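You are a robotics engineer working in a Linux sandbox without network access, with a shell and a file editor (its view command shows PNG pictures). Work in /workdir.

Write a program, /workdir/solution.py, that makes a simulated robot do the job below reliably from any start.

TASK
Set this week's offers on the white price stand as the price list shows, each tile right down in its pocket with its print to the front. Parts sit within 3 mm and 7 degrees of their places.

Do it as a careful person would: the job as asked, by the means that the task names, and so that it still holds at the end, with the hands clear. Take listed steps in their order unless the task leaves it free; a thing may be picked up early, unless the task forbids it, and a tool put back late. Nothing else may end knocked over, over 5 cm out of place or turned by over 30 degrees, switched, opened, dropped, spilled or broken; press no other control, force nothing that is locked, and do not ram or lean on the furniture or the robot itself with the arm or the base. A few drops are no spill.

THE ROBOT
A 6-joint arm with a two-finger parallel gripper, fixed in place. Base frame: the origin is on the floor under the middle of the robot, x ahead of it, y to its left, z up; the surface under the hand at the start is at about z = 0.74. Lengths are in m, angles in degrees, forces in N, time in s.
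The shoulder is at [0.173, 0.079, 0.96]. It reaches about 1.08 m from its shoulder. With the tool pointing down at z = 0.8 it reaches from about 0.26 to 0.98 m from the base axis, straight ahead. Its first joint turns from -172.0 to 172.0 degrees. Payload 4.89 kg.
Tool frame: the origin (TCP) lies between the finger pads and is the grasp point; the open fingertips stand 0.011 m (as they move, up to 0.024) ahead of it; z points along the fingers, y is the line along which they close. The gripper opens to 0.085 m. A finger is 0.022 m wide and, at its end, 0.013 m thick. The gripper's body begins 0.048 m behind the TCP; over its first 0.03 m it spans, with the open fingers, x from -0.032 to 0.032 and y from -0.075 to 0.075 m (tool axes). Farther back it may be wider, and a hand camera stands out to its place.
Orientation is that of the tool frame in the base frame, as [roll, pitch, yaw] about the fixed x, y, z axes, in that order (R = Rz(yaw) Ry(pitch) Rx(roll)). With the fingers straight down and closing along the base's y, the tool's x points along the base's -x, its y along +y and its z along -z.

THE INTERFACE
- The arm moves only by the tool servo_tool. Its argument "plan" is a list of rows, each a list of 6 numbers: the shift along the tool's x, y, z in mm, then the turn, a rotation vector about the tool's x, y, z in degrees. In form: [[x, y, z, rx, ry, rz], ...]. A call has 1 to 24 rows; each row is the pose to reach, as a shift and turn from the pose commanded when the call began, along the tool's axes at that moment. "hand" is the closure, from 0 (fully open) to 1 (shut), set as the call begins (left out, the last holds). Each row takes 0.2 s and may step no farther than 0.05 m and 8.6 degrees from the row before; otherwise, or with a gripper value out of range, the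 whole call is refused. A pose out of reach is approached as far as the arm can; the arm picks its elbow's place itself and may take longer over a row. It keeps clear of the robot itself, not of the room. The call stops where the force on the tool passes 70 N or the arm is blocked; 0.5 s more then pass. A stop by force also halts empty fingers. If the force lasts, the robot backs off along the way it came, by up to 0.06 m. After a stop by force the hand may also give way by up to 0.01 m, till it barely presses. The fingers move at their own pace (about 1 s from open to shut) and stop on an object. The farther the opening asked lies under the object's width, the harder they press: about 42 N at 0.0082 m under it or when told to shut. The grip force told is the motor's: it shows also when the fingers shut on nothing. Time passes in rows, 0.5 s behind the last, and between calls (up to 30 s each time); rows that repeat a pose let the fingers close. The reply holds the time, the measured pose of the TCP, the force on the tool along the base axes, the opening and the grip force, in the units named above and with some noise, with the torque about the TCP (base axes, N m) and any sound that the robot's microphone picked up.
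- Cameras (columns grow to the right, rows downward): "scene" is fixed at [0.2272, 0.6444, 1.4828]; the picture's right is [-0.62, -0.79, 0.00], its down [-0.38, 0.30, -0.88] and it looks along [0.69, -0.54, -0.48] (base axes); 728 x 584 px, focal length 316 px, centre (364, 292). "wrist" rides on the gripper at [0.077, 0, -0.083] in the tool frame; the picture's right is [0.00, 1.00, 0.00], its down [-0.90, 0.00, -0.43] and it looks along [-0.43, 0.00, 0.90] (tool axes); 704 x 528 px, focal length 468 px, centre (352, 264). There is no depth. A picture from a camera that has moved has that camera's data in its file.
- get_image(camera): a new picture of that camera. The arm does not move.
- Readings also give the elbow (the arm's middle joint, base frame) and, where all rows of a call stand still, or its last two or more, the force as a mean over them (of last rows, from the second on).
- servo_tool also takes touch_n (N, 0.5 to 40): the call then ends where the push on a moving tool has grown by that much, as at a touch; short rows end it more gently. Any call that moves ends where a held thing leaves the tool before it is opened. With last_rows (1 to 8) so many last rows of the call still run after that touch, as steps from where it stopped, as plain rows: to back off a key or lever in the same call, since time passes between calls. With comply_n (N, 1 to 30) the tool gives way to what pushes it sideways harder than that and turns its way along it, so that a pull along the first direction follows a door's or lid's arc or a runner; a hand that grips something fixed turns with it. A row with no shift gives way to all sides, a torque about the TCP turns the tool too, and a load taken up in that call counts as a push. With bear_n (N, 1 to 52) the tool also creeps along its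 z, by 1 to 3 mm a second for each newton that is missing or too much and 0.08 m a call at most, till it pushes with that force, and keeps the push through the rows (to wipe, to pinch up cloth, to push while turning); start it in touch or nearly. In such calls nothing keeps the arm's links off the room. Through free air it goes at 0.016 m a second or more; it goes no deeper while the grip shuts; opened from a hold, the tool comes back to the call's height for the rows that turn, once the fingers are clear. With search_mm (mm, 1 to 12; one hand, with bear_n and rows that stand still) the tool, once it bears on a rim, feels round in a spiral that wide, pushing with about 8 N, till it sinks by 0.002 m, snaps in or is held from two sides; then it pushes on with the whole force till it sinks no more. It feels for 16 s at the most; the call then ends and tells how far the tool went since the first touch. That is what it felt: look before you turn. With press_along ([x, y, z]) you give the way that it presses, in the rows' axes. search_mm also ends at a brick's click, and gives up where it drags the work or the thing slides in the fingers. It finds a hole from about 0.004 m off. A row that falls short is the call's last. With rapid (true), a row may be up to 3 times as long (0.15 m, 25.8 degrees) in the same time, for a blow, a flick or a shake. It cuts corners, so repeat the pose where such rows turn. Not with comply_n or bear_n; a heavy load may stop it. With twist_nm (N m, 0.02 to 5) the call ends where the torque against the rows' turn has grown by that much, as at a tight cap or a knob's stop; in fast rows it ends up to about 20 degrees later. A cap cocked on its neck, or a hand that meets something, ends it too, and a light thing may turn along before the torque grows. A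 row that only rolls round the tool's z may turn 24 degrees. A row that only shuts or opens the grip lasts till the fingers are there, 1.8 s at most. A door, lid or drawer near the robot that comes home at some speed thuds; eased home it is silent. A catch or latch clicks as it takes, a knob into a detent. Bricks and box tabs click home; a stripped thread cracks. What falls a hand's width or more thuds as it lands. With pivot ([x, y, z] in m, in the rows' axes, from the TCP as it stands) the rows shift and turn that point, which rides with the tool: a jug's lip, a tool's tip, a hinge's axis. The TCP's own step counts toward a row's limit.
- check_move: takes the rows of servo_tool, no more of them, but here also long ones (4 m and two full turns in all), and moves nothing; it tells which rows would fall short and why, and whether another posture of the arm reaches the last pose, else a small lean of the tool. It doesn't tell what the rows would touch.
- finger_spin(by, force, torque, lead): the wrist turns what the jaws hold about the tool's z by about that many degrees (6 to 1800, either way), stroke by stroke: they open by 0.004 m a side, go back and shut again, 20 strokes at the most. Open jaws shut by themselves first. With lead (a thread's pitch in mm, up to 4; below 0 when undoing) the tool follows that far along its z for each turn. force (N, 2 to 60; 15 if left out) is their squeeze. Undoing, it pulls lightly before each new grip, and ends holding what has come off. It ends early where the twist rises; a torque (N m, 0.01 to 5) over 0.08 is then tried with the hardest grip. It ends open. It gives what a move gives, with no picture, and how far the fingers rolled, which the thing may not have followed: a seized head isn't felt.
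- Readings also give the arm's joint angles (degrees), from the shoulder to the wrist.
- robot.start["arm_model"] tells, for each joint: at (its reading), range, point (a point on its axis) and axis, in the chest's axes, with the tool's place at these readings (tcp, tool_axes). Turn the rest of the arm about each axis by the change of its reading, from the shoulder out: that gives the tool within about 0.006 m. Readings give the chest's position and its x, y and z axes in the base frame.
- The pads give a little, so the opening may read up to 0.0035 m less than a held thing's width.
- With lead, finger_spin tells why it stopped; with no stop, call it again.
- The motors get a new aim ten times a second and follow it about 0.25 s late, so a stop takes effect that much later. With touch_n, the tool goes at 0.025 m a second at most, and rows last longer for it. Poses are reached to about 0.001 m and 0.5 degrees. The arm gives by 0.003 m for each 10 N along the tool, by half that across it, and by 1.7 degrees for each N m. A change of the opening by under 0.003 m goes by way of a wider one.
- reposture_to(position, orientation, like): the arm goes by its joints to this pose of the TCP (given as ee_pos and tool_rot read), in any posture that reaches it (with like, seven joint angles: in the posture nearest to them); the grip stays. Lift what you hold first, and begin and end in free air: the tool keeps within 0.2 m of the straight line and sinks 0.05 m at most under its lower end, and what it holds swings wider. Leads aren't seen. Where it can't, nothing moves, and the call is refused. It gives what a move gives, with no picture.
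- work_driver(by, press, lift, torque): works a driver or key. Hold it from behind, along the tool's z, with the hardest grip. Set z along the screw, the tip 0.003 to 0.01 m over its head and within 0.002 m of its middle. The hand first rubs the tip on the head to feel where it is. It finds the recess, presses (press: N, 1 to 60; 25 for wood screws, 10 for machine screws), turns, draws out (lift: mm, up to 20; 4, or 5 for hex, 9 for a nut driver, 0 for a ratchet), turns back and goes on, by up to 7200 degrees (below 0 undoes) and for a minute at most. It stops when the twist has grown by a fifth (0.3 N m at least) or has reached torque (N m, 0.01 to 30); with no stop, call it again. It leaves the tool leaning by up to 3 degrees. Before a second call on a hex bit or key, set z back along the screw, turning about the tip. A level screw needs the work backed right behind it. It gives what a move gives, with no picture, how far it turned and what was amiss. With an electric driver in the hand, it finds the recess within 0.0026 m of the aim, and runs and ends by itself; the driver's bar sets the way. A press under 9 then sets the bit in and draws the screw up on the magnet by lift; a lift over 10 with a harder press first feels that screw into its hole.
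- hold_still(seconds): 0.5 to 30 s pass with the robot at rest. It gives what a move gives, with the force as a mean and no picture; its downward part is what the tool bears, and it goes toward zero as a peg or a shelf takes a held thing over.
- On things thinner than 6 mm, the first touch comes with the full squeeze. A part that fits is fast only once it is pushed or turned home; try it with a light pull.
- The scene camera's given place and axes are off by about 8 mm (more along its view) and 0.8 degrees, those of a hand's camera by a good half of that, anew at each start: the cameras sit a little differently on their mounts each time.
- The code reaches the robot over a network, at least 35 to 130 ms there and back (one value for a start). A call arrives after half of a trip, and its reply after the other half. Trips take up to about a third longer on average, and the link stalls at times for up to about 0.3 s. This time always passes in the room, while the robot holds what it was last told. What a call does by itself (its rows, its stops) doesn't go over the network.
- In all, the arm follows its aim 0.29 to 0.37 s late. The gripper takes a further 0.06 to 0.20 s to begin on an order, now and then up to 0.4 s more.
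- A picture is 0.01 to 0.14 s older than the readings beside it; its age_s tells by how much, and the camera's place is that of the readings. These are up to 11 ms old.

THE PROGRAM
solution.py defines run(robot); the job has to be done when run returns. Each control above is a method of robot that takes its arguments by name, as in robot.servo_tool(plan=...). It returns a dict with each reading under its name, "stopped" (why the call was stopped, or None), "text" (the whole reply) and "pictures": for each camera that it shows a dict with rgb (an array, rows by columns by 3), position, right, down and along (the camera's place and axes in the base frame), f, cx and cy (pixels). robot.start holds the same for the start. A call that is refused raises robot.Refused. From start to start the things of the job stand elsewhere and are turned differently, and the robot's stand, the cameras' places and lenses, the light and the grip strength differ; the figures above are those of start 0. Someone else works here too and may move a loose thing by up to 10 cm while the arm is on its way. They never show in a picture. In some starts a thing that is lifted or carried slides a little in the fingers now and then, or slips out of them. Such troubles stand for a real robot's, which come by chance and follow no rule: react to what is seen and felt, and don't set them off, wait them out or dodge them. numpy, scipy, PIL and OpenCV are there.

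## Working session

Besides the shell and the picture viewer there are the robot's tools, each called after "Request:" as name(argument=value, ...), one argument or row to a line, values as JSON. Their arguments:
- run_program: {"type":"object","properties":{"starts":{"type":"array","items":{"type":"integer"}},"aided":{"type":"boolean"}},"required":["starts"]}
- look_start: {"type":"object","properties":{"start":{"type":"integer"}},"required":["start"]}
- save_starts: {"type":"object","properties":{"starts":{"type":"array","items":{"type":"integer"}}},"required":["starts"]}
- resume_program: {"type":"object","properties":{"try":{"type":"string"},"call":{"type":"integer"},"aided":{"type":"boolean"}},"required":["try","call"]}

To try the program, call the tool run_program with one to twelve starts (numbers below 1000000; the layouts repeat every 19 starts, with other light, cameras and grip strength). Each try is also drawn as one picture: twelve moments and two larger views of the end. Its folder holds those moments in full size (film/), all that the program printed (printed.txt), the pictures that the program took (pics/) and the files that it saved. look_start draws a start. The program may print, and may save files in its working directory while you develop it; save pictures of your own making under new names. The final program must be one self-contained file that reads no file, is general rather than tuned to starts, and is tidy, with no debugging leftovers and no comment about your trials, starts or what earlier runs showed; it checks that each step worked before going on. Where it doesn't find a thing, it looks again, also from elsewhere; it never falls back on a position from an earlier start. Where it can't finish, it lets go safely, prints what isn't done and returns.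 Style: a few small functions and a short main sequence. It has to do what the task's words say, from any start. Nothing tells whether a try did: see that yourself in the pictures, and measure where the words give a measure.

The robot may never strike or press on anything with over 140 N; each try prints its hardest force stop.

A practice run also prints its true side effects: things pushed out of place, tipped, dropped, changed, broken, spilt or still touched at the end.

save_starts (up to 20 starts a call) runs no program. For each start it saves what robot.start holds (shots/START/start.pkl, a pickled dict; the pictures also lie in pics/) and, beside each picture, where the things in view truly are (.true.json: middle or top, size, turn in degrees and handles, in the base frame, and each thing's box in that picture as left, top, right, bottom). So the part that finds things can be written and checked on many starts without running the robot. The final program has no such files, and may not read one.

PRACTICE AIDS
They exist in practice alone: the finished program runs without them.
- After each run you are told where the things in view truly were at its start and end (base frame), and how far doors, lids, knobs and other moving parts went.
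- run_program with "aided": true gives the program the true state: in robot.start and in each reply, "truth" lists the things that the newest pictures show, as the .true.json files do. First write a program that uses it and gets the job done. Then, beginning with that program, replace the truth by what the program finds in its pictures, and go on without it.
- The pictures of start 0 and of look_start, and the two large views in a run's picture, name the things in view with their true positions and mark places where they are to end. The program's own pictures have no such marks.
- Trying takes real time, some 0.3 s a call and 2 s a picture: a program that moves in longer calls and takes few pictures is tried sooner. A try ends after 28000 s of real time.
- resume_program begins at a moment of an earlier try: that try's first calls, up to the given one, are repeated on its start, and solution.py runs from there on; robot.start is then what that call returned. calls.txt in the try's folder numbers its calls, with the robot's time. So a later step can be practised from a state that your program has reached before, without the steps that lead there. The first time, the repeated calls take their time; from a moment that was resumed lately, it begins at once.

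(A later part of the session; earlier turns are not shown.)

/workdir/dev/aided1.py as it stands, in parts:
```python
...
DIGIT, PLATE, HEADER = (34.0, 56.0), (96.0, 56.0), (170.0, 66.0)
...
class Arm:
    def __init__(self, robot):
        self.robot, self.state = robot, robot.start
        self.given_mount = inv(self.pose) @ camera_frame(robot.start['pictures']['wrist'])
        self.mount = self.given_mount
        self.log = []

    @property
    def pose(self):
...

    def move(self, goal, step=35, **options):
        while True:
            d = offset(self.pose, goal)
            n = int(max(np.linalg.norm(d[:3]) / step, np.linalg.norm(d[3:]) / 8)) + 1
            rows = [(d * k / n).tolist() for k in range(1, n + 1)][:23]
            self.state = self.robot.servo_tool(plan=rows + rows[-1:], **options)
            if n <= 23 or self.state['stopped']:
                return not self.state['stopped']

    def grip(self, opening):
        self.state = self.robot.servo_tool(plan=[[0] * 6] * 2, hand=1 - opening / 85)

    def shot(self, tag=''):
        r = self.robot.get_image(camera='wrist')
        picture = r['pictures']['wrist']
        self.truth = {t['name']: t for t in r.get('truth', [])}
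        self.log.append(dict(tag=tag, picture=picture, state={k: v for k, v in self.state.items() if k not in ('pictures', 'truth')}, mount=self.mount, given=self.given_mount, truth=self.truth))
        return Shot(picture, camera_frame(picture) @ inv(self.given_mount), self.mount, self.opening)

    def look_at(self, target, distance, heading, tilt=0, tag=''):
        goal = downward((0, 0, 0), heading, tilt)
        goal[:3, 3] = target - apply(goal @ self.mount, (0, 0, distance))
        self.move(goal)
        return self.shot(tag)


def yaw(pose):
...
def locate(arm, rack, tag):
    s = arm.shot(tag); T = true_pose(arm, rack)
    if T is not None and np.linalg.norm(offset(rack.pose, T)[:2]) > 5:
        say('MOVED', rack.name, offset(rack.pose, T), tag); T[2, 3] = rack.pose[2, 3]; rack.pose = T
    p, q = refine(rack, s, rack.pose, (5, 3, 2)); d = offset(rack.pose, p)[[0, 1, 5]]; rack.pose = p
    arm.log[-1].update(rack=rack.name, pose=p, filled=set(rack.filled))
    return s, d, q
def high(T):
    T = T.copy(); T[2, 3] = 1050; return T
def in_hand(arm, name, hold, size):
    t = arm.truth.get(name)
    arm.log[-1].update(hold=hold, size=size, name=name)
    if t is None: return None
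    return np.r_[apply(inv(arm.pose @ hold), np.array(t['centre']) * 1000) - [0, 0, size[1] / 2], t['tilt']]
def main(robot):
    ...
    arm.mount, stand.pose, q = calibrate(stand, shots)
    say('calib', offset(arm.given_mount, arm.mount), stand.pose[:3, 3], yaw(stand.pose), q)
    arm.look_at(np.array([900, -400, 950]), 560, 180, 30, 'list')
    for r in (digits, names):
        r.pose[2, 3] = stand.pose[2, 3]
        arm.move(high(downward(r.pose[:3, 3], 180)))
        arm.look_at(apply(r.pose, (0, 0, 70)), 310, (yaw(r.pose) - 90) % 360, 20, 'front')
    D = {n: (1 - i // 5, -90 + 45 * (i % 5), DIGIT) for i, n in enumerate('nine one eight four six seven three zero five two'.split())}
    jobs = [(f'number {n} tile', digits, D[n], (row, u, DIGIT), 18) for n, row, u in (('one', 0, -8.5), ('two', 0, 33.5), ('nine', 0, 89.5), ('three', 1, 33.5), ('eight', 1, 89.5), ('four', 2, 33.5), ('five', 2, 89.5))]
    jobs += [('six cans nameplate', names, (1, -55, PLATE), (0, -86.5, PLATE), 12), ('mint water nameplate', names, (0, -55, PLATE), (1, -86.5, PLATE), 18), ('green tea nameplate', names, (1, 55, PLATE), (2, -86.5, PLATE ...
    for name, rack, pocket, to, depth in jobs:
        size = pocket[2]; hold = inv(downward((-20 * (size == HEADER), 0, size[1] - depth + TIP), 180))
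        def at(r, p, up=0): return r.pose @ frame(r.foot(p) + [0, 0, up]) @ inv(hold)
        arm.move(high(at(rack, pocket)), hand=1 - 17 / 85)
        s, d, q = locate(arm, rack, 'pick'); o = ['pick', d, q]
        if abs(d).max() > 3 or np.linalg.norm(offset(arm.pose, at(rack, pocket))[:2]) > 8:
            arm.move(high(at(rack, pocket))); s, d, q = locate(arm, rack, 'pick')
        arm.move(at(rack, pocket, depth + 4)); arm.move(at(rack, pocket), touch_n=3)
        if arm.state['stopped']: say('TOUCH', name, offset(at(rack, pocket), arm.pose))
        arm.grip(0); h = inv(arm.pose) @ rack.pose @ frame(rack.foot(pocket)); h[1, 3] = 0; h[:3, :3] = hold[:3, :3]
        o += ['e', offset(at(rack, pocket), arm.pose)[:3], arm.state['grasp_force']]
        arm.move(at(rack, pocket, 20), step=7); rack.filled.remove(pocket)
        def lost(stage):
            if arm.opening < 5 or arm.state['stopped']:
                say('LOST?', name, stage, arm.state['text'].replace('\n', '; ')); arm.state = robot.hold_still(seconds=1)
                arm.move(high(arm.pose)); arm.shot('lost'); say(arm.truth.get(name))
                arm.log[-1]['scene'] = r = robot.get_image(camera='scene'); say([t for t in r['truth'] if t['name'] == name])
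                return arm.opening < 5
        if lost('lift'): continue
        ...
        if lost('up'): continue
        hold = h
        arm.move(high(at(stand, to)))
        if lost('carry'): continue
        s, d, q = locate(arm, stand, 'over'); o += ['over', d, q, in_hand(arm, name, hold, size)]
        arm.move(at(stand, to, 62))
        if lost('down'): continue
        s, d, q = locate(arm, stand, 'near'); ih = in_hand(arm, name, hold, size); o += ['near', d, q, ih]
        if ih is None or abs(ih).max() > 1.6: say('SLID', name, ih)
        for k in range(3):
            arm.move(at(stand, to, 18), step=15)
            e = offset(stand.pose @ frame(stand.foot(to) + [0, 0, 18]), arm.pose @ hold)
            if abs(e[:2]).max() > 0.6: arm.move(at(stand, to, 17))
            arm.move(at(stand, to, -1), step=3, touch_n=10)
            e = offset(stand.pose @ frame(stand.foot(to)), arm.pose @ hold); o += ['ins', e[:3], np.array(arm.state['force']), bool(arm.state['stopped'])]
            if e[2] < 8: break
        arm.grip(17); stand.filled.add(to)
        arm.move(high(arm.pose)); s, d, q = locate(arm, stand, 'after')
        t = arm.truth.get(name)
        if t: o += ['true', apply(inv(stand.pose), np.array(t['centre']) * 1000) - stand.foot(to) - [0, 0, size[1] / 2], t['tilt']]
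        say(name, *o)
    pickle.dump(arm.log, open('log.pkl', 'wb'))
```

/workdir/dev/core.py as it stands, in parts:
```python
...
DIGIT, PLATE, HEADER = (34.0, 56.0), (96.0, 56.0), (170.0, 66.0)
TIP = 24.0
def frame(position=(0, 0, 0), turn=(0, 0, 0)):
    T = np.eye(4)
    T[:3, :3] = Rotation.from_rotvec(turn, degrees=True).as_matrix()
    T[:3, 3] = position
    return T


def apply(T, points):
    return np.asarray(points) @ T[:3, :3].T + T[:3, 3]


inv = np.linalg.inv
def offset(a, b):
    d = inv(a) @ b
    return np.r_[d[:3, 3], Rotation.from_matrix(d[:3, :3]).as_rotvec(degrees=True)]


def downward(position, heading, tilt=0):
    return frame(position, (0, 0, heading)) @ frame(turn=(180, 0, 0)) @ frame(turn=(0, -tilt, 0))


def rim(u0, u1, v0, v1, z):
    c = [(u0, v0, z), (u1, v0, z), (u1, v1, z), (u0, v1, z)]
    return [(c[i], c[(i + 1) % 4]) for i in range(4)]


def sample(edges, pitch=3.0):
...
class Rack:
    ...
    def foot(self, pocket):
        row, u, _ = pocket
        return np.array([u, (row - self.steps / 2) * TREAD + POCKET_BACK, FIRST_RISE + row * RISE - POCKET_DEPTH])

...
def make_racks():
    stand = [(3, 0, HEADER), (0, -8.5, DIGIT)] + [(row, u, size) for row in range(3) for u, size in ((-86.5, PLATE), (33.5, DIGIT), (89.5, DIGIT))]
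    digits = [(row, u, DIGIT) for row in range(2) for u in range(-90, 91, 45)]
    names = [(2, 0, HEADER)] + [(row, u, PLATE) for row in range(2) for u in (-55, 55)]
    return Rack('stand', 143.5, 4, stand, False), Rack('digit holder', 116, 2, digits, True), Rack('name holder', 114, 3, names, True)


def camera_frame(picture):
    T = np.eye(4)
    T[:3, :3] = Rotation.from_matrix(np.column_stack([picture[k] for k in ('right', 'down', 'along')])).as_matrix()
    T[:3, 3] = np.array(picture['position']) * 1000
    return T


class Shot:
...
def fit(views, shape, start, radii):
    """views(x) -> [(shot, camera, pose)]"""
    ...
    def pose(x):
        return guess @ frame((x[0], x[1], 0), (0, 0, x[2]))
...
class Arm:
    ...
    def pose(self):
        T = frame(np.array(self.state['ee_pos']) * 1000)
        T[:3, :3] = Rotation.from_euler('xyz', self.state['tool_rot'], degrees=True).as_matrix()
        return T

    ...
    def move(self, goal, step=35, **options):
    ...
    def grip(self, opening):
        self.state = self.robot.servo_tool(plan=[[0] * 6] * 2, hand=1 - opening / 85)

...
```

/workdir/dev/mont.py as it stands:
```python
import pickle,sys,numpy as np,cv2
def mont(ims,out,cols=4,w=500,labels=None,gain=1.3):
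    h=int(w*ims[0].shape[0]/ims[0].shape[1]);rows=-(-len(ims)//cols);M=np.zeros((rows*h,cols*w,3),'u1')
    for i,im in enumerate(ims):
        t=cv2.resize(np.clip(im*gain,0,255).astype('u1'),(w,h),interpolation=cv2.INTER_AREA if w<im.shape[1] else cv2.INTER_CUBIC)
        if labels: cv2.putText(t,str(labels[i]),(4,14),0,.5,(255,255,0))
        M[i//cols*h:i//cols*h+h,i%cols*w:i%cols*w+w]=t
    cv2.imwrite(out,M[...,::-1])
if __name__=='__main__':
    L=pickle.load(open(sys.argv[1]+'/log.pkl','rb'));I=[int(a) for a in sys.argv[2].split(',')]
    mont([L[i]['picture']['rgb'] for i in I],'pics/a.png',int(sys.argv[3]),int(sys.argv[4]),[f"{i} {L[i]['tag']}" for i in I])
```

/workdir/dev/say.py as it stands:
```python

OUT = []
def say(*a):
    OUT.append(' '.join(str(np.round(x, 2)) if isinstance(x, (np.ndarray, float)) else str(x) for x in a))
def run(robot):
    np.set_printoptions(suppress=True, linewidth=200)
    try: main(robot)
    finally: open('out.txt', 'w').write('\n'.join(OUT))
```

```bash
cd /workdir; cat > dev/t2.py <<'E'
import sys,glob; sys.path.insert(0,'dev')
from core import *
from mont import mont
L=pickle.load(open(sorted(glob.glob('runs/*'))[-1]+'/log.pkl','rb'))
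ims=[]
for k in (1,3):
    p,T,w=L[k];print(w)
    A,Z=np.meshgrid(np.arange(-90,90,.2),np.arange(-110,40,.2))
    P=np.stack([0*A+8,A,Z] if k<3 else [A,0*A,Z],-1)
    q=apply(inv(camera_frame(p))@T,P);q=(q[...,:2]/q[...,2:]*p['f']+[p['cx']-.5,p['cy']-.5]).astype('f4')
    im=np.clip(cv2.remap(p['rgb'],q,None,cv2.INTER_CUBIC)*1.4,0,255).astype('u1')
    for x in range(-90,90,10): cv2.line(im,((x+90)*5,0),((x+90)*5,750),(0,160,160),1); cv2.putText(im,str(x),((x+90)*5,745),0,.4,(255,255,0))
    for z in range(-110,40,10): cv2.line(im,(0,(z+110)*5),(900,(z+110)*5),(0,160,160),1); cv2.putText(im,str(z),(0,(z+110)*5),0,.4,(255,255,0))
    ims.append(im)
mont(ims,'pics/a.png',2,900,gain=1)
E
python3 dev/t2.py
```

```text
13.299999999999999
13.6
```

View /workdir/pics/a.png

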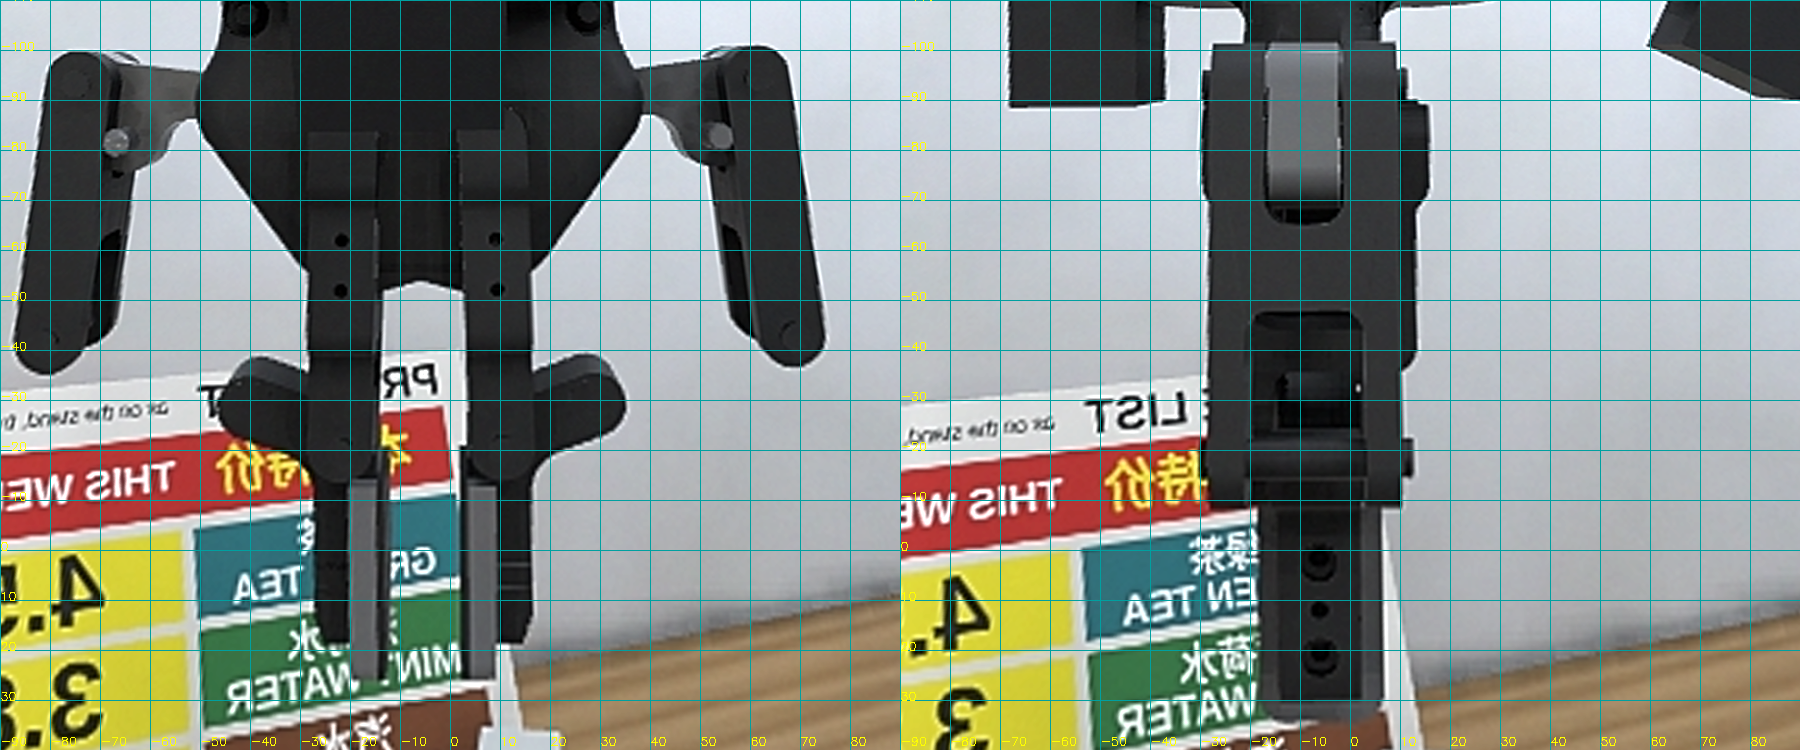

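```bash
cd /workdir; cat > dev/t1.py <<'E'
import sys; sys.path.insert(0,'dev')
from core import *
np.set_printoptions(precision=2,suppress=True,linewidth=160)
def tile_shape(size,lo=0):
    w,h=size;top=rim(-w/2,w/2,-4,4,h)
    return (*sample(top+[(a,(*a[:2],lo)) for a,_ in top],2),[((-w/2,-4,0),(w/2,4,h))])
stand,digits,names=make_racks()
for run in ('008_start0','008_start2','008_start4'):
  L=pickle.load(open(f'runs/{run}/log.pkl','rb'))
  for i,r in enumerate(L):
    if r['tag']!='pick': continue
    s=Shot(r['picture'],camera_frame(r['picture'])@inv(r['given']),r['mount'],r['state']['gripper_width']*1000)
    rack,p,n=(names,(2,0,HEADER),'offer header') if r['rack']=='name holder' else (digits,(1,90,DIGIT),'number six tile')
    g=r['pose']@frame(rack.foot(p))
    o=[fit(lambda x:[(s,s.mount,g@frame((x[0],0,0),(x[1],0,0)))],tile_shape(p[2],14),[0,a],(4,2,2)) for a in (-10,-7,-4,0,4)]
    x,q=max(o,key=lambda a:a[1])
    print(run,i,n,x,round(q,2),r['truth'].get(n,{}).get('tilt'),r['state']['gripper_width'])
E
python3 dev/t1.py | awk '{print}' | grep -v "six tile" ; python3 dev/t1.py | grep "six tile" | cut -d' ' -f1,2,6- | head -30 | tr '\n' ';'
```

```text
008_start0 39 offer header [0.18 0.06] 0.89 0 0.017
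008_start0 43 offer header [0.04 0.03] 0.98 0 0.0168
008_start0 47 offer header [-0.34  0.  ] 0.99 0 0.0167
008_start0 51 offer header [0.32 0.04] 0.97 0 0.0171
008_start2 39 offer header [-0.08 -0.06] 0.98 0 0.0171
008_start2 43 offer header [-0.05 -0.04] 0.98 0 0.0168
008_start2 47 offer header [-0.68 -0.04] 0.96 0 0.0169
008_start2 51 offer header [ 0.1  -0.02] 0.98 0 0.0168
008_start4 39 offer header [0.15 0.01] 0.91 0 0.0173
008_start4 43 offer header [0.09 0.06] 0.98 0 0.0173
008_start4 47 offer header [-0.26 -0.01] 1.0 0 0.0173
008_start4 51 offer header [ 0.35 -8.89] 0.94 10 0.0171
008_start0 11 [-0.3   0.05] 0.88 0 0.0171;008_start0 15 [-0.05 -0.01] 0.94 0 0.017;008_start0 19 [-0.38 -0.02] 0.88 0 0.0167;008_start0 23 [  0. -10.] 0.0 0 0.017;008_start0 27 [-0.16  0.12] 0.85 0 0.0169;008_start0 31 [0.04 0.13] 0.95 0 0.0166;008_start0 35 [0.02 0.07] 0.84 0 0.0167;008_start2 11 [-0.32 -0.01] 0.91 0 0.0166;008_start2 15 [-0.08 -0.01] 0.95 0 0.0169;008_start2 19 [-0.49  0.1 ] 0.95 0 0.0165;008_start2 23 [  0. -10.] 0.0 0 0.0167;008_start2 27 [-0.16  0.04] 0.94 0 0.0166;008_start2 31 [-0.04  0.02] 0.95 0 0.0167;008_start2 35 [0.11 0.12] 0.97 0 0.0166;008_start4 11 [-0.4   0.05] 0.93 0 0.0172;008_start4 15 [-0.05  0.04] 0.93 0 0.0171;008_start4 19 [-0.65 -0.11] 0.9 0 0.0171;008_start4 23 [  0. -10.] 0.0 0 0.0174;008_start4 27 [-0.13  0.02] 0.92 0 0.0173;008_start4 31 [-0.06  0.07] 0.96 0 0.0172;008_start4 35 [0.16 0.02] 0.88 0 0.0173;
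```

```bash
cd /workdir; cat dev/core.py dev/say.py > solution.py; cat >> solution.py <<'E'
def main(robot):
    arm = Arm(robot)
    S = frame((627.4, -218.2, 739.8), (0, 0, -95.25))
    def at(gap, d): return S @ downward((143.5 + gap, 75, 152 - d + TIP), 270)
    arm.move(at(85, -100)); arm.grip(17)
    for w in (17, 9):
        arm.move(at(80, 0)); arm.grip(w); arm.grip(w)
        for d in (30, 45, 52, 57, 61, 65, 69, 73, 80):
            arm.move(at(80, d), touch_n=3)
            arm.move(at(15, d), step=1.5 if 0 else 2, touch_n=2)
            p = apply(inv(S), arm.pose[:3, 3])
            say(w, arm.opening, 'depth', 152 + TIP - p[2], 'half width', p[0] - 143.5, arm.state['force'], bool(arm.state['stopped']))
            arm.move(at(80, d))
    arm.move(at(85, -100))
E
```

```text
(no output)
```

Request:
run_program(
  starts=[0],
  aided=true,
)

```text
start 0: the program ran to its end; ended at 142 s after 63 calls; force stops 0; side effects: none; picture: runs/010_start0/film.png
truly, at the start (base frame, m): price stand middle [0.628, -0.218, 0.816], turned -95.0 degrees; six cans nameplate middle [0.575, 0.134, 0.822], turned -87.0 degrees; number one tile middle [0.582, -0.515, 0.822], turned -104.0 degrees; number two tile middle [0.5, -0.633, 0.78], turned -104.0 degrees; number nine tile middle [0.593, -0.471, 0.822], turned -104.0 degrees; mint water nameplate middle [0.525, 0.131, 0.78], turned -87.0 degrees; number three tile middle [0.533, -0.502, 0.78], turned -104.0 degrees; number eight tile middle [0.57, -0.558, 0.822], turned -104.0 degrees; green tea nameplate middle [0.581, 0.024, 0.822], turned -87.0 degrees; number four tile middle [0.559, -0.602, 0.822], turned -104.0 degrees; number five tile middle [0.511, -0.59, 0.78], turned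 -104.0 degrees; offer header middle [0.628, 0.082, 0.869], turned -87.0 degrees; number seven tile middle [0.544, -0.459, 0.78], turned -104.0 degrees; number zero tile middle [0.522, -0.546, 0.78], turned -104.0 degrees; digit holder middle [0.557, -0.555, 0.774], turned -104.0 degrees; number six tile middle [0.548, -0.646, 0.822], turned -104.0 degrees
truly, at the end (base frame, m): price stand middle [0.628, -0.218, 0.816], turned -95.0 degrees; six cans nameplate middle [0.575, 0.134, 0.822], turned -87.0 degrees; number one tile middle [0.582, -0.515, 0.822], turned -104.0 degrees; number two tile middle [0.5, -0.633, 0.78], turned -104.0 degrees; number nine tile middle [0.593, -0.471, 0.822], turned -104.0 degrees; mint water nameplate middle [0.525, 0.131, 0.78], turned -87.0 degrees; number three tile middle [0.533, -0.502, 0.78], turned -104.0 degrees; number eight tile middle [0.57, -0.558, 0.822], turned -104.0 degrees; green tea nameplate middle [0.581, 0.024, 0.822], turned -87.0 degrees; number four tile middle [0.559, -0.602, 0.822], turned -104.0 degrees; number five tile middle [0.511, -0.59, 0.78], turned -104.0 degrees; offer header middle [0.628, 0.082, 0.869], turned -87.0 degrees; price list middle [0.895, -0.412, 0.953], turned -90.0 degrees; number seven tile middle [0.544, -0.459, 0.78], turned -104.0 degrees; digit holder middle [0.557, -0.555, 0.774], turned -104.0 degrees; number zero tile middle [0.522, -0.546, 0.78], turned -104.0 degrees
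```

```bash
cd /workdir; d=$(ls -d runs/* | tail -1); cat $d/out.txt
```

```text
17 17.3 depth 29.5 half width 37.08 [0.4, -0.3, 1.2] True
17 17.3 depth 43.6 half width 46.23 [0.1, -2.1, 0.8] True
17 17.3 depth 51.8 half width 46.09 [-0.3, -1.4, 0.1] True
17 17.3 depth 59.1 half width 46.18 [-0.3, -2.1, 0.1] True
17 17.3 depth 60.5 half width 46.12 [0.4, -0.8, -0.2] True
17 17.3 depth 64.6 half width 46.23 [0.0, -0.9, 1.1] True
17 17.3 depth 71.1 half width 46.23 [0.6, -1.3, 0.0] True
17 17.3 depth 73.8 half width 46.17 [0.9, -0.9, 0.0] True
17 17.3 depth 80.8 half width 46.2 [-0.2, -0.6, 0.7] True
9 8.2 depth 29.4 half width 39.04 [0.0, 0.4, -0.2] True
9 8.2 depth 44.0 half width 41.33 [-0.5, -0.2, -0.1] True
9 8.2 depth 51.7 half width 41.34 [-0.5, -1.0, 0.2] True
9 8.2 depth 56.5 half width 41.47 [0.0, -1.1, -0.4] True
9 8.2 depth 60.0 half width 41.59 [0.7, -0.5, 0.2] True
9 8.2 depth 66.6 half width 41.73 [0.3, -0.7, -0.1] True
9 8.2 depth 68.7 half width 41.75 [-0.3, -0.4, 1.1] True
9 8.2 depth 73.0 half width 41.87 [-0.4, -1.3, 0.2] True
9 8.2 depth 79.0 half width 42.57 [1.3, -0.2, 0.3] True
```

```bash
cd /workdir; cat dev/core.py dev/say.py > solution.py; cat >> solution.py <<'E'
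def main(robot):
    arm = Arm(robot); aim = [arm.pose]; log = []
    def go(goal, step=35, tag=''):
        d = offset(aim[0], goal); n = int(max(np.linalg.norm(d[:3]) / step, np.linalg.norm(d[3:]) / 8)) + 1
        rows = [(d * k / n).tolist() for k in range(1, n + 1)]
        before = arm.pose
        arm.state = robot.servo_tool(plan=rows + rows[-1:]); log.append((tag, aim[0], before, d, goal, arm.pose, arm.state['joint angles'])); aim[0] = goal
    rng = np.random.default_rng(0)
    for k in range(14):
        p = np.array([rng.uniform(420, 700), rng.uniform(-500, 150), 1100]); h = rng.uniform(50, 120)
        go(downward(p, h), tag='far'); go(downward(p - [0, 0, 110], h), tag='down')
        go(downward(p - [0, 0, 125], h), 15, tag='d15')
        for j in range(1, 4): go(downward(p - [0, 0, 125 + 5 * j], h), 3, tag='d5')
        go(downward(p, h), tag='up')
    pickle.dump(log, open('log.pkl', 'wb'))
E
```

```text
(no output)
```

Request:
run_program(
  starts=[1],
  aided=true,
)

```text
start 1: the program ran to its end; ended at 161 s after 98 calls; force stops 0; side effects: none; picture: runs/011_start1/film.png
truly, at the start (base frame, m): price stand middle [0.621, -0.166, 0.816], turned -87.0 degrees; six cans nameplate middle [0.692, 0.218, 0.822], turned -88.0 degrees; number one tile middle [0.671, -0.457, 0.822], turned -88.0 degrees; number two tile middle [0.625, -0.594, 0.78], turned -88.0 degrees; number nine tile middle [0.67, -0.412, 0.822], turned -88.0 degrees; mint water nameplate middle [0.642, 0.217, 0.78], turned -88.0 degrees; number three tile middle [0.621, -0.459, 0.78], turned -88.0 degrees; number eight tile middle [0.672, -0.502, 0.822], turned -88.0 degrees; green tea nameplate middle [0.696, 0.108, 0.822], turned -88.0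 degrees; number four tile middle [0.674, -0.547, 0.822], turned -88.0 degrees; number five tile middle [0.624, -0.549, 0.78], turned -88.0 degrees; offer header middle [0.744, 0.165, 0.869], turned -88.0 degrees; jasmine tea nameplate middle [0.646, 0.107, 0.78], turned -88.0 degrees; name holder middle [0.705, 0.164, 0.795], turned -88.0 degrees
truly, at the end (base frame, m): price stand middle [0.621, -0.166, 0.816], turned -87.0 degrees; six cans nameplate middle [0.692, 0.218, 0.822], turned -88.0 degrees; number one tile middle [0.671, -0.457, 0.822], turned -88.0 degrees; number two tile middle [0.625, -0.594, 0.78], turned -88.0 degrees; number nine tile middle [0.67, -0.412, 0.822], turned -88.0 degrees; mint water nameplate middle [0.642, 0.217, 0.78], turned -88.0 degrees; number three tile middle [0.621, -0.459, 0.78], turned -88.0 degrees; number eight tile middle [0.672, -0.502, 0.822], turned -88.0 degrees; green tea nameplate middle [0.696, 0.108, 0.822], turned -88.0 degrees; number four tile middle [0.674, -0.547, 0.822], turned -88.0 degrees; number five tile middle [0.624, -0.549, 0.78], turned -88.0 degrees; offer header middle [0.744, 0.165, 0.869], turned -88.0 degrees; jasmine tea nameplate middle [0.646, 0.107, 0.78], turned -88.0 degrees; number seven tile middle [0.62, -0.414, 0.78], turned -88.0 degrees
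```

```bash
cd /workdir; cat > dev/t3.py <<'E'
import sys,glob; sys.path.insert(0,'dev')
from core import *
np.set_printoptions(precision=1,suppress=True,linewidth=200)
L=pickle.load(open(sorted(glob.glob('runs/*'))[-1]+'/log.pkl','rb'))
E=np.array([np.r_[r[5][:3,3]-r[4][:3,3],Rotation.from_matrix(r[5][:3,:3]@r[4][:3,:3].T).as_rotvec(degrees=True)] for r in L]).reshape(-1,7,6)
for k in range(0,14,2): print(*[E[k,:,i] for i in range(3)],E[k,:,5])
np.set_printoptions(precision=2)
print('std within group',(E-E.mean(1,keepdims=True)).std((0,1)),'group means std',E.mean(1).std(0),E.mean((0,1)))
print(E.mean(1)[:,:3].T)
print(np.array([r[5][:3,3] for r in L[:7]]))
E
python3 dev/t3.py
```

```text
[-1.2 -0.7 -1.1 -0.3 -0.  -0.3  0.2] [ 0.7  0.9  0.1 -1.5 -0.4 -0.5 -2. ] [-0.7 -0.8  0.4 -0.2 -0.1  1.2 -0.7] [-0.3 -0.2 -0.2 -0.2 -0.2 -0.2 -0.2]
[ 0.  -0.4 -0.4  0.7  0.6  0.1 -1.6] [-2.2 -1.7 -1.6 -0.9 -0.9 -1.4 -1.8] [-0.9 -0.4 -1.  -0.9 -0.8 -0.5  3.2] [-0.1 -0.1 -0.1 -0.1 -0.1 -0.1 -0.1]
[-0.6 -0.2  1.5  0.2  0.4 -0.7 -0.3] [-2.9 -2.3 -1.6 -1.1 -1.2 -0.6 -0.6] [0.2 1.7 2.1 1.3 1.3 0.3 2.4] [-0.1 -0.1 -0.1 -0.1 -0.1 -0.1 -0.1]
[-1.5 -1.5 -1.   0.2 -0.5 -0.6 -2.3] [ 0.8 -2.2 -2.2 -1.6 -1.1 -1.2 -2.2] [-1.6  0.2  0.2 -0.4  0.  -0.2  0.4] [0.  0.1 0.1 0.1 0.1 0.1 0.1]
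[-0.4  2.9  1.8  0.1  0.5  0.4  0.4] [-3.7 -1.3 -0.9 -0.2 -0.1 -0.4  1.6] [ 0.  -1.8 -1.3 -0.2 -0.2 -0.2 -0.7] [-0.1 -0.2 -0.2 -0.2 -0.2 -0.2 -0.2]
[-0.4 -0.1 -0.1  0.2  0.6  0.4  2.6] [ 1.8  0.3  0.2  0.  -1.   0.5 -0.7] [ 2.3  0.6  0.7 -0.4  0.   0.  -0.5] [-0.1 -0.1 -0.1 -0.1 -0.1 -0.1 -0.1]
[ 1.4 -0.3  0.6  0.3  0.2 -0.8  0.2] [ 1.8  0.3  0.1 -1.  -1.1 -0.7  0.5] [-0.7  1.3 -0.1 -0.2 -0.2 -0.1 -0.4] [0. 0. 0. 0. 0. 0. 0.]
std within group [0.88 0.96 0.87 0.03 0.03 0.02] group means std [0.56 0.54 0.51 0.12 0.1  0.1 ] [-0.2  -0.67 -0.03 -0.03 -0.02 -0.01]
[[-0.53 -1.44 -0.1  -0.19  0.07 -0.33 -1.05 -0.33  0.81 -0.16  0.49 -0.42  0.19  0.25]
 [-0.35 -0.63 -1.47 -0.69 -1.5  -0.74 -1.43 -0.71 -0.7  -1.06  0.16  0.05  0.02 -0.27]
 [-0.13 -0.27 -0.19 -0.23  1.33 -0.01 -0.2  -0.33 -0.63  0.24  0.39  0.51 -0.06 -0.87]]
[[ 597.1 -323.9 1099.3]
 [ 597.6 -323.7  989.2]
 [ 597.2 -324.5  975.4]
 [ 598.  -326.1  969.8]
 [ 598.3 -325.   964.9]
 [ 598.  -325.1  961.2]
 [ 598.5 -326.6 1099.3]]
```

```bash
cd /workdir; python3 - <<'E'
s=open('dev/core.py').read()
a=s.index("    def move(self, goal");b=s.index("    def grip(self")
s=s[:a]+'''    def move(self, goal, step=35, **options):
        while True:
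            d = offset(self.aim, goal)
            n = int(max(np.linalg.norm(d[:3]) / step, np.linalg.norm(d[3:]) / 8)) + 1
            rows = [d * k / n for k in range(1, n + 1)][:23]
            self.state = self.robot.servo_tool(plan=[row.tolist() for row in rows + rows[-1:]], **options)
            done = rows[-1]
            if self.state['stopped']:
                done = done * np.clip(offset(self.aim, self.pose) @ done / (done @ done + 1e-9), 0, 1)
            self.aim = self.aim @ frame(done[:3], done[3:])
            error = offset(self.aim, self.pose)
            if np.linalg.norm(error[:3]) > 8 or np.linalg.norm(error[3:]) > 2:
                self.aim = self.pose
            if n <= 23 or self.state['stopped']:
                return not self.state['stopped']

    def ease(self, goal, **options):
        """Come down slowly to the goal in free air, taking out the arm's steady offset."""
        self.move(frame((0, 0, 12)) @ goal)
        for height, gain in ((5, 0.4), (0, 0.4)):
            if not self.move(frame((0, 0, height)) @ goal, step=2.5, touch_n=3):
                return False
            self.aim[:3, 3] += gain * (self.pose - self.aim)[:3, 3]
        return True

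'''+s[b:]
s=s.replace("        self.log = []\n","        self.log = []\n        self.aim = self.pose\n")
s=s.replace("        self.move(goal)\n        return self.shot(tag)","        self.move(goal)\n        return self.shot(tag)")
open('dev/core.py','w').write(s)
m=open('dev/aided1.py').read();m=m[m.index('def tile_shape'):]
m=m.replace("(row, u, DIGIT), 18)","(row, u, DIGIT), 22)")
m=m.replace("jobs += [('six cans nameplate', names, (1, -55, PLATE), (0, -86.5, PLATE), 12), ('mint water nameplate', names, (0, -55, PLATE), (1, -86.5, PLATE), 18), ('green tea nameplate', names, (1, 55, PLATE), (2, -86.5, PLATE), 12), ('offer header', names, (2, 0, HEADER), (3, 0, HEADER), 20)]",
"jobs += [('offer header', names, (2, 0, HEADER), (3, 0, HEADER), 22), ('six cans nameplate', names, (1, -55, PLATE), (0, -86.5, PLATE), 22), ('mint water nameplate', names, (0, -55, PLATE), (1, -86.5, PLATE), 22), ('green tea nameplate', names, (1, 55, PLATE), (2, -86.5, PLATE), 22)]")
m=m.replace("-20 * (size == HEADER)","-20 * (size != DIGIT)")
m=m.replace("hand=1 - 17 / 85","hand=1 - (12.5 if 'two' in name else 18) / 85").replace("arm.grip(17); stand","arm.grip(13); stand")
m=m.replace("arm.move(at(rack, pocket, depth + 4)); arm.move(at(rack, pocket), touch_n=3)","arm.ease(at(rack, pocket, depth + 3)); arm.move(at(rack, pocket), step=3, touch_n=3)")
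m=m.replace("""            arm.move(at(stand, to, 18), step=15)
            e = offset(stand.pose @ frame(stand.foot(to) + [0, 0, 18]), arm.pose @ hold)
            if abs(e[:2]).max() > 0.6: arm.move(at(stand, to, 17))
            arm.move(at(stand, to, -1), step=3, touch_n=10)
""","""            arm.ease(at(stand, to, 17))
            arm.move(at(stand, to, -1), step=2.5, touch_n=8)
""")
m=m.replace("        arm.move(high(arm.pose))\n        if lost('up'): continue\n","        arm.move(high(arm.aim))\n        if lost('up'): continue\n        arm.shot('held'); in_hand(arm, name, h, size)\n")
m=m.replace("arm.move(high(arm.pose)); s, d, q = locate(arm, stand, 'after')","arm.move(at(stand, to, 25), step=5); arm.move(high(arm.aim)); s, d, q = locate(arm, stand, 'after')")
m=m.replace("abs(ih).max() > 1.6","abs(ih).max() > 2.2")
m=m.replace("            if e[2] < 8: break\n","            if e[2] < 8: break\n            say('RIM', name, e)\n")
open('dev/aided2.py','w').write(m)
E
cat dev/core.py dev/say.py dev/aided2.py > solution.py
```

```text
(no output)
```

Request:
run_program(
  starts=[1,3,5,6,7,8,9,10],
  aided=true,
)

```text
start 1: the program ran to its end; ended at 396 s after 262 calls; force stops 0; side effects: none; picture: runs/012_start1/film.png
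truly, at the start (base frame, m): price stand middle [0.621, -0.166, 0.816], turned -87.0 degrees; six cans nameplate middle [0.692, 0.218, 0.822], turned -88.0 degrees; number one tile middle [0.671, -0.457, 0.822], turned -88.0 degrees; number two tile middle [0.625, -0.594, 0.78], turned -88.0 degrees; number nine tile middle [0.67, -0.412, 0.822], turned -88.0 degrees; mint water nameplate middle [0.642, 0.217, 0.78], turned -88.0 degrees; number three tile middle [0.621, -0.459, 0.78], turned -88.0 degrees; number eight tile middle [0.672, -0.502, 0.822], turned -88.0 degrees; green tea nameplate middle [0.696, 0.108, 0.822], turned -88.0 degrees; number four tile middle [0.674, -0.547, 0.822], turned -88.0 degrees; number five tile middle [0.624, -0.549, 0.78], turned -88.0 degrees; offer header middle [0.744, 0.165, 0.869], turned -88.0 degrees; jasmine tea nameplate middle [0.646, 0.107, 0.78], turned -88.0 degrees; name holder middle [0.705, 0.164, 0.795], turned -88.0 degrees
truly, at the end (base frame, m): price stand middle [0.621, -0.166, 0.816], turned -87.0 degrees; six cans nameplate middle [0.53, -0.085, 0.78], turned -87.0 degrees; number one tile middle [0.535, -0.163, 0.78], turned -87.0 degrees; number two tile middle [0.537, -0.204, 0.78], turned -87.0 degrees; number nine tile middle [0.54, -0.261, 0.78], turned -87.0 degrees; mint water nameplate middle [0.58, -0.082, 0.822], turned -87.0 degrees; number three tile middle [0.587, -0.202, 0.822], turned -87.0 degrees; number eight tile middle [0.59, -0.258, 0.822], turned -87.0 degrees; green tea nameplate middle [0.688, 0.187, 0.833], turned -90.0 degrees; number four tile middle [0.637, -0.199, 0.864], turned -87.0 degrees; number five tile middle [0.64, -0.255, 0.864], turned -87.0 degrees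; offer header middle [0.685, -0.162, 0.911], turned -87.0 degrees; name holder middle [0.705, 0.164, 0.795], turned -88.0 degrees; jasmine tea nameplate middle [0.646, 0.107, 0.78], turned -88.0 degrees; thumb nut middle [0.608, 0.355, 0.747], turned 90.0 degrees; pegboard panel middle [0.769, 0.42, 0.8], turned -90.0 degrees

start 3: the program ran to its end; ended at 413 s after 267 calls; force stops 0; side effects: none; picture: runs/012_start3/film.png
truly, at the start (base frame, m): price stand middle [0.574, -0.275, 0.816], turned -93.0 degrees; six cans nameplate middle [0.573, 0.118, 0.822], turned -88.0 degrees; number one tile middle [0.484, -0.523, 0.822], turned -68.0 degrees; number two tile middle [0.488, -0.667, 0.78], turned -68.0 degrees; number nine tile middle [0.467, -0.481, 0.822], turned -68.0 degrees; mint water nameplate middle [0.523, 0.116, 0.78], turned -88.0 degrees; number three tile middle [0.438, -0.542, 0.78], turned -68.0 degrees; number eight tile middle [0.501, -0.565, 0.822], turned -68.0 degrees; green tea nameplate middle [0.577, 0.008, 0.822], turned -88.0 degrees; number four tile middle [0.518, -0.606, 0.822], turned -68.0 degrees; number five tile middle [0.471, -0.625, 0.78], turned -68.0 degrees; offer header middle [0.625, 0.065, 0.869], turned -88.0 degrees; jasmine tea nameplate middle [0.527, 0.006, 0.78], turned -88.0 degrees; number seven tile middle [0.421, -0.5, 0.78], turned -68.0 degrees
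truly, at the end (base frame, m): price stand middle [0.574, -0.275, 0.816], turned -93.0 degrees; six cans nameplate middle [0.493, -0.184, 0.78], turned -94.0 degrees; number one tile middle [0.488, -0.262, 0.78], turned -93.0 degrees; number two tile middle [0.486, -0.303, 0.78], turned -93.0 degrees; number nine tile middle [0.483, -0.359, 0.78], turned -93.0 degrees; mint water nameplate middle [0.543, -0.186, 0.822], turned -93.0 degrees; number three tile middle [0.536, -0.306, 0.822], turned -93.0 degrees; number eight tile middle [0.533, -0.362, 0.822], turned -94.0 degrees; green tea nameplate middle [0.593, -0.189, 0.864], turned -94.0 degrees; number four tile middle [0.586, -0.309, 0.864], turned -93.0 degrees; number five tile middle [0.583, -0.365, 0.864], turned -94.0 degrees; offer header middle [0.638, -0.278, 0.911], turned -93.0 degrees; jasmine tea nameplate middle [0.527, 0.006, 0.78], turned -88.0 degrees; name holder middle [0.586, 0.063, 0.795], turned -88.0 degrees; price list middle [0.847, -0.47, 0.953], turned -90.0 degrees

start 5: the program ran to its end; ended at 425 s after 267 calls; force stops 0; side effects: none; picture: runs/012_start5/film.png
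truly, at the start (base frame, m): price stand middle [0.596, -0.164, 0.816], turned -93.0 degrees; six cans nameplate middle [0.561, 0.189, 0.822], turned -96.0 degrees; number one tile middle [0.728, -0.474, 0.822], turned -98.0 degrees; number two tile middle [0.66, -0.601, 0.78], turned -98.0 degrees; number nine tile middle [0.734, -0.429, 0.822], turned -98.0 degrees; mint water nameplate middle [0.512, 0.194, 0.78], turned -96.0 degrees; number three tile middle [0.678, -0.468, 0.78], turned -98.0 degrees; number eight tile middle [0.722, -0.519, 0.822], turned -98.0 degrees; green tea nameplate middle [0.55, 0.079, 0.822], turned -96.0 degrees; number four tile middle [0.716, -0.563, 0.822], turned -98.0 degrees; number five tile middle [0.666, -0.557, 0.78], turned -98.0 degrees; offer header middle [0.606, 0.129, 0.869], turned -96.0 degrees
truly, at the end (base frame, m): price stand middle [0.596, -0.164, 0.816], turned -93.0 degrees; six cans nameplate middle [0.514, -0.073, 0.78], turned -93.0 degrees; number one tile middle [0.51, -0.151, 0.78], turned -93.0 degrees; number two tile middle [0.508, -0.192, 0.78], turned -93.0 degrees; number nine tile middle [0.505, -0.248, 0.78], turned -93.0 degrees; mint water nameplate middle [0.564, -0.075, 0.822], turned -93.0 degrees; number three tile middle [0.558, -0.195, 0.822], turned -93.0 degrees; number eight tile middle [0.555, -0.251, 0.822], turned -93.0 degrees; green tea nameplate middle [0.614, -0.078, 0.864], turned -93.0 degrees; number four tile middle [0.608, -0.198, 0.864], turned -93.0 degrees; number five tile middle [0.605, -0.254, 0.864], turned -93.0 degrees; offer header middle [0.659, -0.167, 0.911], turned -93.0 degrees; jasmine tea nameplate middle [0.501, 0.084, 0.78], turned -96.0 degrees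; name holder middle [0.567, 0.133, 0.795], turned -96.0 degrees

start 6: the program ran to its end; ended at 407 s after 271 calls; force stops 0; side effects: none; picture: runs/012_start6/film.png
truly, at the start (base frame, m): price stand middle [0.54, -0.176, 0.816], turned -95.0 degrees; six cans nameplate middle [0.434, 0.167, 0.822], turned -86.0 degrees; number one tile middle [0.59, -0.448, 0.822], turned -118.0 degrees; number two tile middle [0.483, -0.544, 0.78], turned -118.0 degrees; number nine tile middle [0.611, -0.408, 0.822], turned -118.0 degrees; mint water nameplate middle [0.384, 0.164, 0.78], turned -86.0 degrees; number three tile middle [0.545, -0.425, 0.78], turned -118.0 degrees; number eight tile middle [0.569, -0.488, 0.822], turned -118.0 degrees; green tea nameplate middle [0.441, 0.057, 0.822], turned -86.0 degrees; number four tile middle [0.548, -0.528, 0.822], turned -118.0 degrees; number five tile middle [0.504, -0.504, 0.78], turned -118.0 degrees; offer header middle [0.487, 0.115, 0.869], turned -86.0 degrees
truly, at the end (base frame, m): price stand middle [0.54, -0.176, 0.816], turned -95.0 degrees; six cans nameplate middle [0.461, -0.083, 0.78], turned -95.0 degrees; number one tile middle [0.455, -0.16, 0.78], turned -95.0 degrees; number two tile middle [0.451, -0.202, 0.78], turned -94.0 degrees; number nine tile middle [0.447, -0.258, 0.78], turned -95.0 degrees; mint water nameplate middle [0.511, -0.086, 0.822], turned -95.0 degrees; number three tile middle [0.501, -0.207, 0.822], turned -94.0 degrees; number eight tile middle [0.496, -0.262, 0.822], turned -94.0 degrees; green tea nameplate middle [0.561, -0.09, 0.864], turned -95.0 degrees; number four tile middle [0.551, -0.211, 0.864], turned -94.0 degrees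; number five tile middle [0.546, -0.266, 0.864], turned -94.0 degrees; offer header middle [0.603, -0.181, 0.911], turned -95.0 degrees; name holder middle [0.448, 0.113, 0.795], turned -86.0 degrees; jasmine tea nameplate middle [0.391, 0.054, 0.78], turned -86.0 degrees; price list middle [0.797, -0.37, 0.953], turned -90.0 degrees; number seven tile middle [0.566, -0.385, 0.78], turned -118.0 degrees

start 7: the program ran to its end; ended at 406 s after 267 calls; force stops 0; side effects: none; picture: runs/012_start7/film.png
truly, at the start (base frame, m): price stand middle [0.592, -0.113, 0.816], turned -95.0 degrees; six cans nameplate middle [0.521, 0.254, 0.822], turned -93.0 degrees; number one tile middle [0.514, -0.364, 0.822], turned -89.0 degrees; number two tile middle [0.467, -0.5, 0.78], turned -89.0 degrees; number nine tile middle [0.513, -0.319, 0.822], turned -89.0 degrees; mint water nameplate middle [0.471, 0.256, 0.78], turned -93.0 degrees; number three tile middle [0.464, -0.365, 0.78], turned -89.0 degrees; number eight tile middle [0.515, -0.409, 0.822], turned -89.0 degrees; green tea nameplate middle [0.515, 0.144, 0.822], turned -93.0 degrees; number four tile middle [0.516, -0.454, 0.822], turned -89.0 degrees; number five tile middle [0.466, -0.455, 0.78], turned -89.0 degrees; offer header middle [0.568, 0.196, 0.869], turned -93.0 degrees; name holder middle [0.529, 0.198, 0.795], turned -93.0 degrees; jasmine tea nameplate middle [0.465, 0.146, 0.78], turned -93.0 degrees
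truly, at the end (base frame, m): price stand middle [0.592, -0.113, 0.816], turned -95.0 degrees; six cans nameplate middle [0.514, -0.019, 0.78], turned -95.0 degrees; number one tile middle [0.507, -0.097, 0.78], turned -95.0 degrees; number two tile middle [0.503, -0.138, 0.78], turned -95.0 degrees; number nine tile middle [0.498, -0.194, 0.78], turned -95.0 degrees; mint water nameplate middle [0.564, -0.024, 0.822], turned -95.0 degrees; number three tile middle [0.553, -0.143, 0.822], turned -95.0 degrees; number eight tile middle [0.548, -0.198, 0.822], turned -95.0 degrees; green tea nameplate middle [0.614, -0.029, 0.864], turned -95.0 degrees; number four tile middle [0.603, -0.148, 0.864], turned -95.0 degrees; number five tile middle [0.597, -0.204, 0.864], turned -95.0 degrees; offer header middle [0.655, -0.119, 0.911], turned -95.0 degrees; name holder middle [0.529, 0.198, 0.795], turned -93.0 degrees; jasmine tea nameplate middle [0.465, 0.146, 0.78], turned -93.0 degrees; price list middle [0.897, -0.32, 0.953], turned -90.0 degrees; number seven tile middle [0.463, -0.32, 0.78], turned -89.0 degrees

start 8: the program ran to its end; ended at 427 s after 267 calls; force stops 0; side effects: none; picture: runs/012_start8/film.png
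truly, at the start (base frame, m): price stand middle [0.584, -0.159, 0.816], turned -93.0 degrees; six cans nameplate middle [0.551, 0.199, 0.822], turned -80.0 degrees; number one tile middle [0.559, -0.433, 0.822], turned -87.0 degrees; number two tile middle [0.516, -0.57, 0.78], turned -87.0 degrees; number nine tile middle [0.557, -0.388, 0.822], turned -87.0 degrees; mint water nameplate middle [0.502, 0.19, 0.78], turned -80.0 degrees; number three tile middle [0.509, -0.435, 0.78], turned -87.0 degrees; number eight tile middle [0.561, -0.478, 0.822], turned -87.0 degrees; green tea nameplate middle [0.571, 0.09, 0.822], turned -80.0 degrees; number four tile middle [0.564, -0.523, 0.822], turned -87.0 degrees; number five tile middle [0.514, -0.525, 0.78], turned -87.0 degrees; offer header middle [0.61, 0.153, 0.869], turned -80.0 degrees
truly, at the end (base frame, m): price stand middle [0.584, -0.159, 0.816], turned -93.0 degrees; six cans nameplate middle [0.504, -0.067, 0.78], turned -93.0 degrees; number one tile middle [0.499, -0.146, 0.78], turned -93.0 degrees; number two tile middle [0.497, -0.188, 0.78], turned -93.0 degrees; number nine tile middle [0.493, -0.244, 0.78], turned -93.0 degrees; mint water nameplate middle [0.553, -0.071, 0.822], turned -93.0 degrees; number three tile middle [0.547, -0.191, 0.822], turned -93.0 degrees; number eight tile middle [0.543, -0.246, 0.822], turned -93.0 degrees; green tea nameplate middle [0.603, -0.073, 0.864], turned -93.0 degrees; number four tile middle [0.596, -0.193, 0.864], turned -93.0 degrees; number five tile middle [0.593, -0.249, 0.864], turned -93.0 degrees; offer header middle [0.648, -0.162, 0.911], turned -93.0 degrees; jasmine tea nameplate middle [0.521, 0.081, 0.78], turned -80.0 degrees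; name holder middle [0.572, 0.146, 0.795], turned -80.0 degrees; price list middle [0.835, -0.357, 0.953], turned -90.0 degrees; number seven tile middle [0.507, -0.39, 0.78], turned -87.0 degrees

start 9: the program ran to its end; ended at 432 s after 271 calls; force stops 0; side effects: none; picture: runs/012_start9/film.png
truly, at the start (base frame, m): price stand middle [0.561, -0.222, 0.816], turned -96.0 degrees; six cans nameplate middle [0.518, 0.157, 0.822], turned -98.0 degrees; number one tile middle [0.646, -0.504, 0.822], turned -90.0 degrees; number two tile middle [0.596, -0.639, 0.78], turned -90.0 degrees; number nine tile middle [0.646, -0.459, 0.822], turned -90.0 degrees; mint water nameplate middle [0.469, 0.164, 0.78], turned -98.0 degrees; number three tile middle [0.596, -0.504, 0.78], turned -90.0 degrees; number eight tile middle [0.646, -0.549, 0.822], turned -90.0 degrees; green tea nameplate middle [0.503, 0.048, 0.822], turned -98.0 degrees; number four tile middle [0.646, -0.594, 0.822], turned -90.0 degrees; number five tile middle [0.596, -0.594, 0.78], turned -90.0 degrees; offer header middle [0.56, 0.096, 0.869], turned -98.0 degrees
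truly, at the end (base frame, m): price stand middle [0.561, -0.222, 0.816], turned -96.0 degrees; six cans nameplate middle [0.485, -0.128, 0.78], turned -96.0 degrees; number one tile middle [0.477, -0.205, 0.78], turned -95.0 degrees; number two tile middle [0.473, -0.247, 0.78], turned -96.0 degrees; number nine tile middle [0.467, -0.303, 0.78], turned -96.0 degrees; mint water nameplate middle [0.534, -0.132, 0.822], turned -96.0 degrees; number three tile middle [0.523, -0.252, 0.822], turned -95.0 degrees; number eight tile middle [0.517, -0.308, 0.822], turned -96.0 degrees; green tea nameplate middle [0.584, -0.138, 0.864], turned -96.0 degrees; number four tile middle [0.572, -0.257, 0.864], turned -95.0 degrees; number five tile middle [0.566, -0.313, 0.864], turned -95.0 degrees; offer header middle [0.625, -0.228, 0.911], turned -95.0 degrees; name holder middle [0.522, 0.101, 0.795], turned -98.0 degrees; jasmine tea nameplate middle [0.454, 0.055, 0.78], turned -98.0 degrees; number seven tile middle [0.596, -0.459, 0.78], turned -90.0 degrees

start 10: the program ran to its end; ended at 426 s after 283 calls; force stops 0; side effects: none; picture: runs/012_start10/film.png
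truly, at the start (base frame, m): price stand middle [0.674, -0.272, 0.816], turned -96.0 degrees; six cans nameplate middle [0.662, 0.105, 0.822], turned -83.0 degrees; number one tile middle [0.726, -0.541, 0.822], turned -116.0 degrees; number two tile middle [0.623, -0.64, 0.78], turned -116.0 degrees; number nine tile middle [0.746, -0.5, 0.822], turned -116.0 degrees; mint water nameplate middle [0.613, 0.098, 0.78], turned -83.0 degrees; number three tile middle [0.682, -0.519, 0.78], turned -116.0 degrees; number eight tile middle [0.707, -0.581, 0.822], turned -116.0 degrees; green tea nameplate middle [0.676, -0.005, 0.822], turned -83.0 degrees; number four tile middle [0.687, -0.622, 0.822], turned -116.0 degrees; number five tile middle [0.642, -0.6, 0.78], turned -116.0 degrees; offer header middle [0.719, 0.056, 0.869], turned -83.0 degrees
truly, at the end (base frame, m): price stand middle [0.674, -0.272, 0.816], turned -96.0 degrees; six cans nameplate middle [0.597, -0.178, 0.78], turned -95.0 degrees; number one tile middle [0.59, -0.256, 0.78], turned -96.0 degrees; number two tile middle [0.585, -0.298, 0.78], turned -95.0 degrees; number nine tile middle [0.58, -0.353, 0.78], turned -95.0 degrees; mint water nameplate middle [0.648, -0.18, 0.829], turned -96.0 degrees; number three tile middle [0.635, -0.302, 0.822], turned -95.0 degrees; number eight tile middle [0.629, -0.357, 0.822], turned -95.0 degrees; green tea nameplate middle [0.697, -0.188, 0.864], turned -95.0 degrees; number four tile middle [0.685, -0.307, 0.864], turned -95.0 degrees; number five tile middle [0.68, -0.363, 0.864], turned -95.0 degrees; offer header middle [0.738, -0.278, 0.911], turned -96.0 degrees; jasmine tea nameplate middle [0.627, -0.011, 0.78], turned -83.0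 degrees; name holder middle [0.68, 0.051, 0.795], turned -83.0 degrees; number seven tile middle [0.701, -0.478, 0.78], turned -116.0 degrees; price list middle [0.991, -0.47, 0.953], turned -91.0 degrees
```

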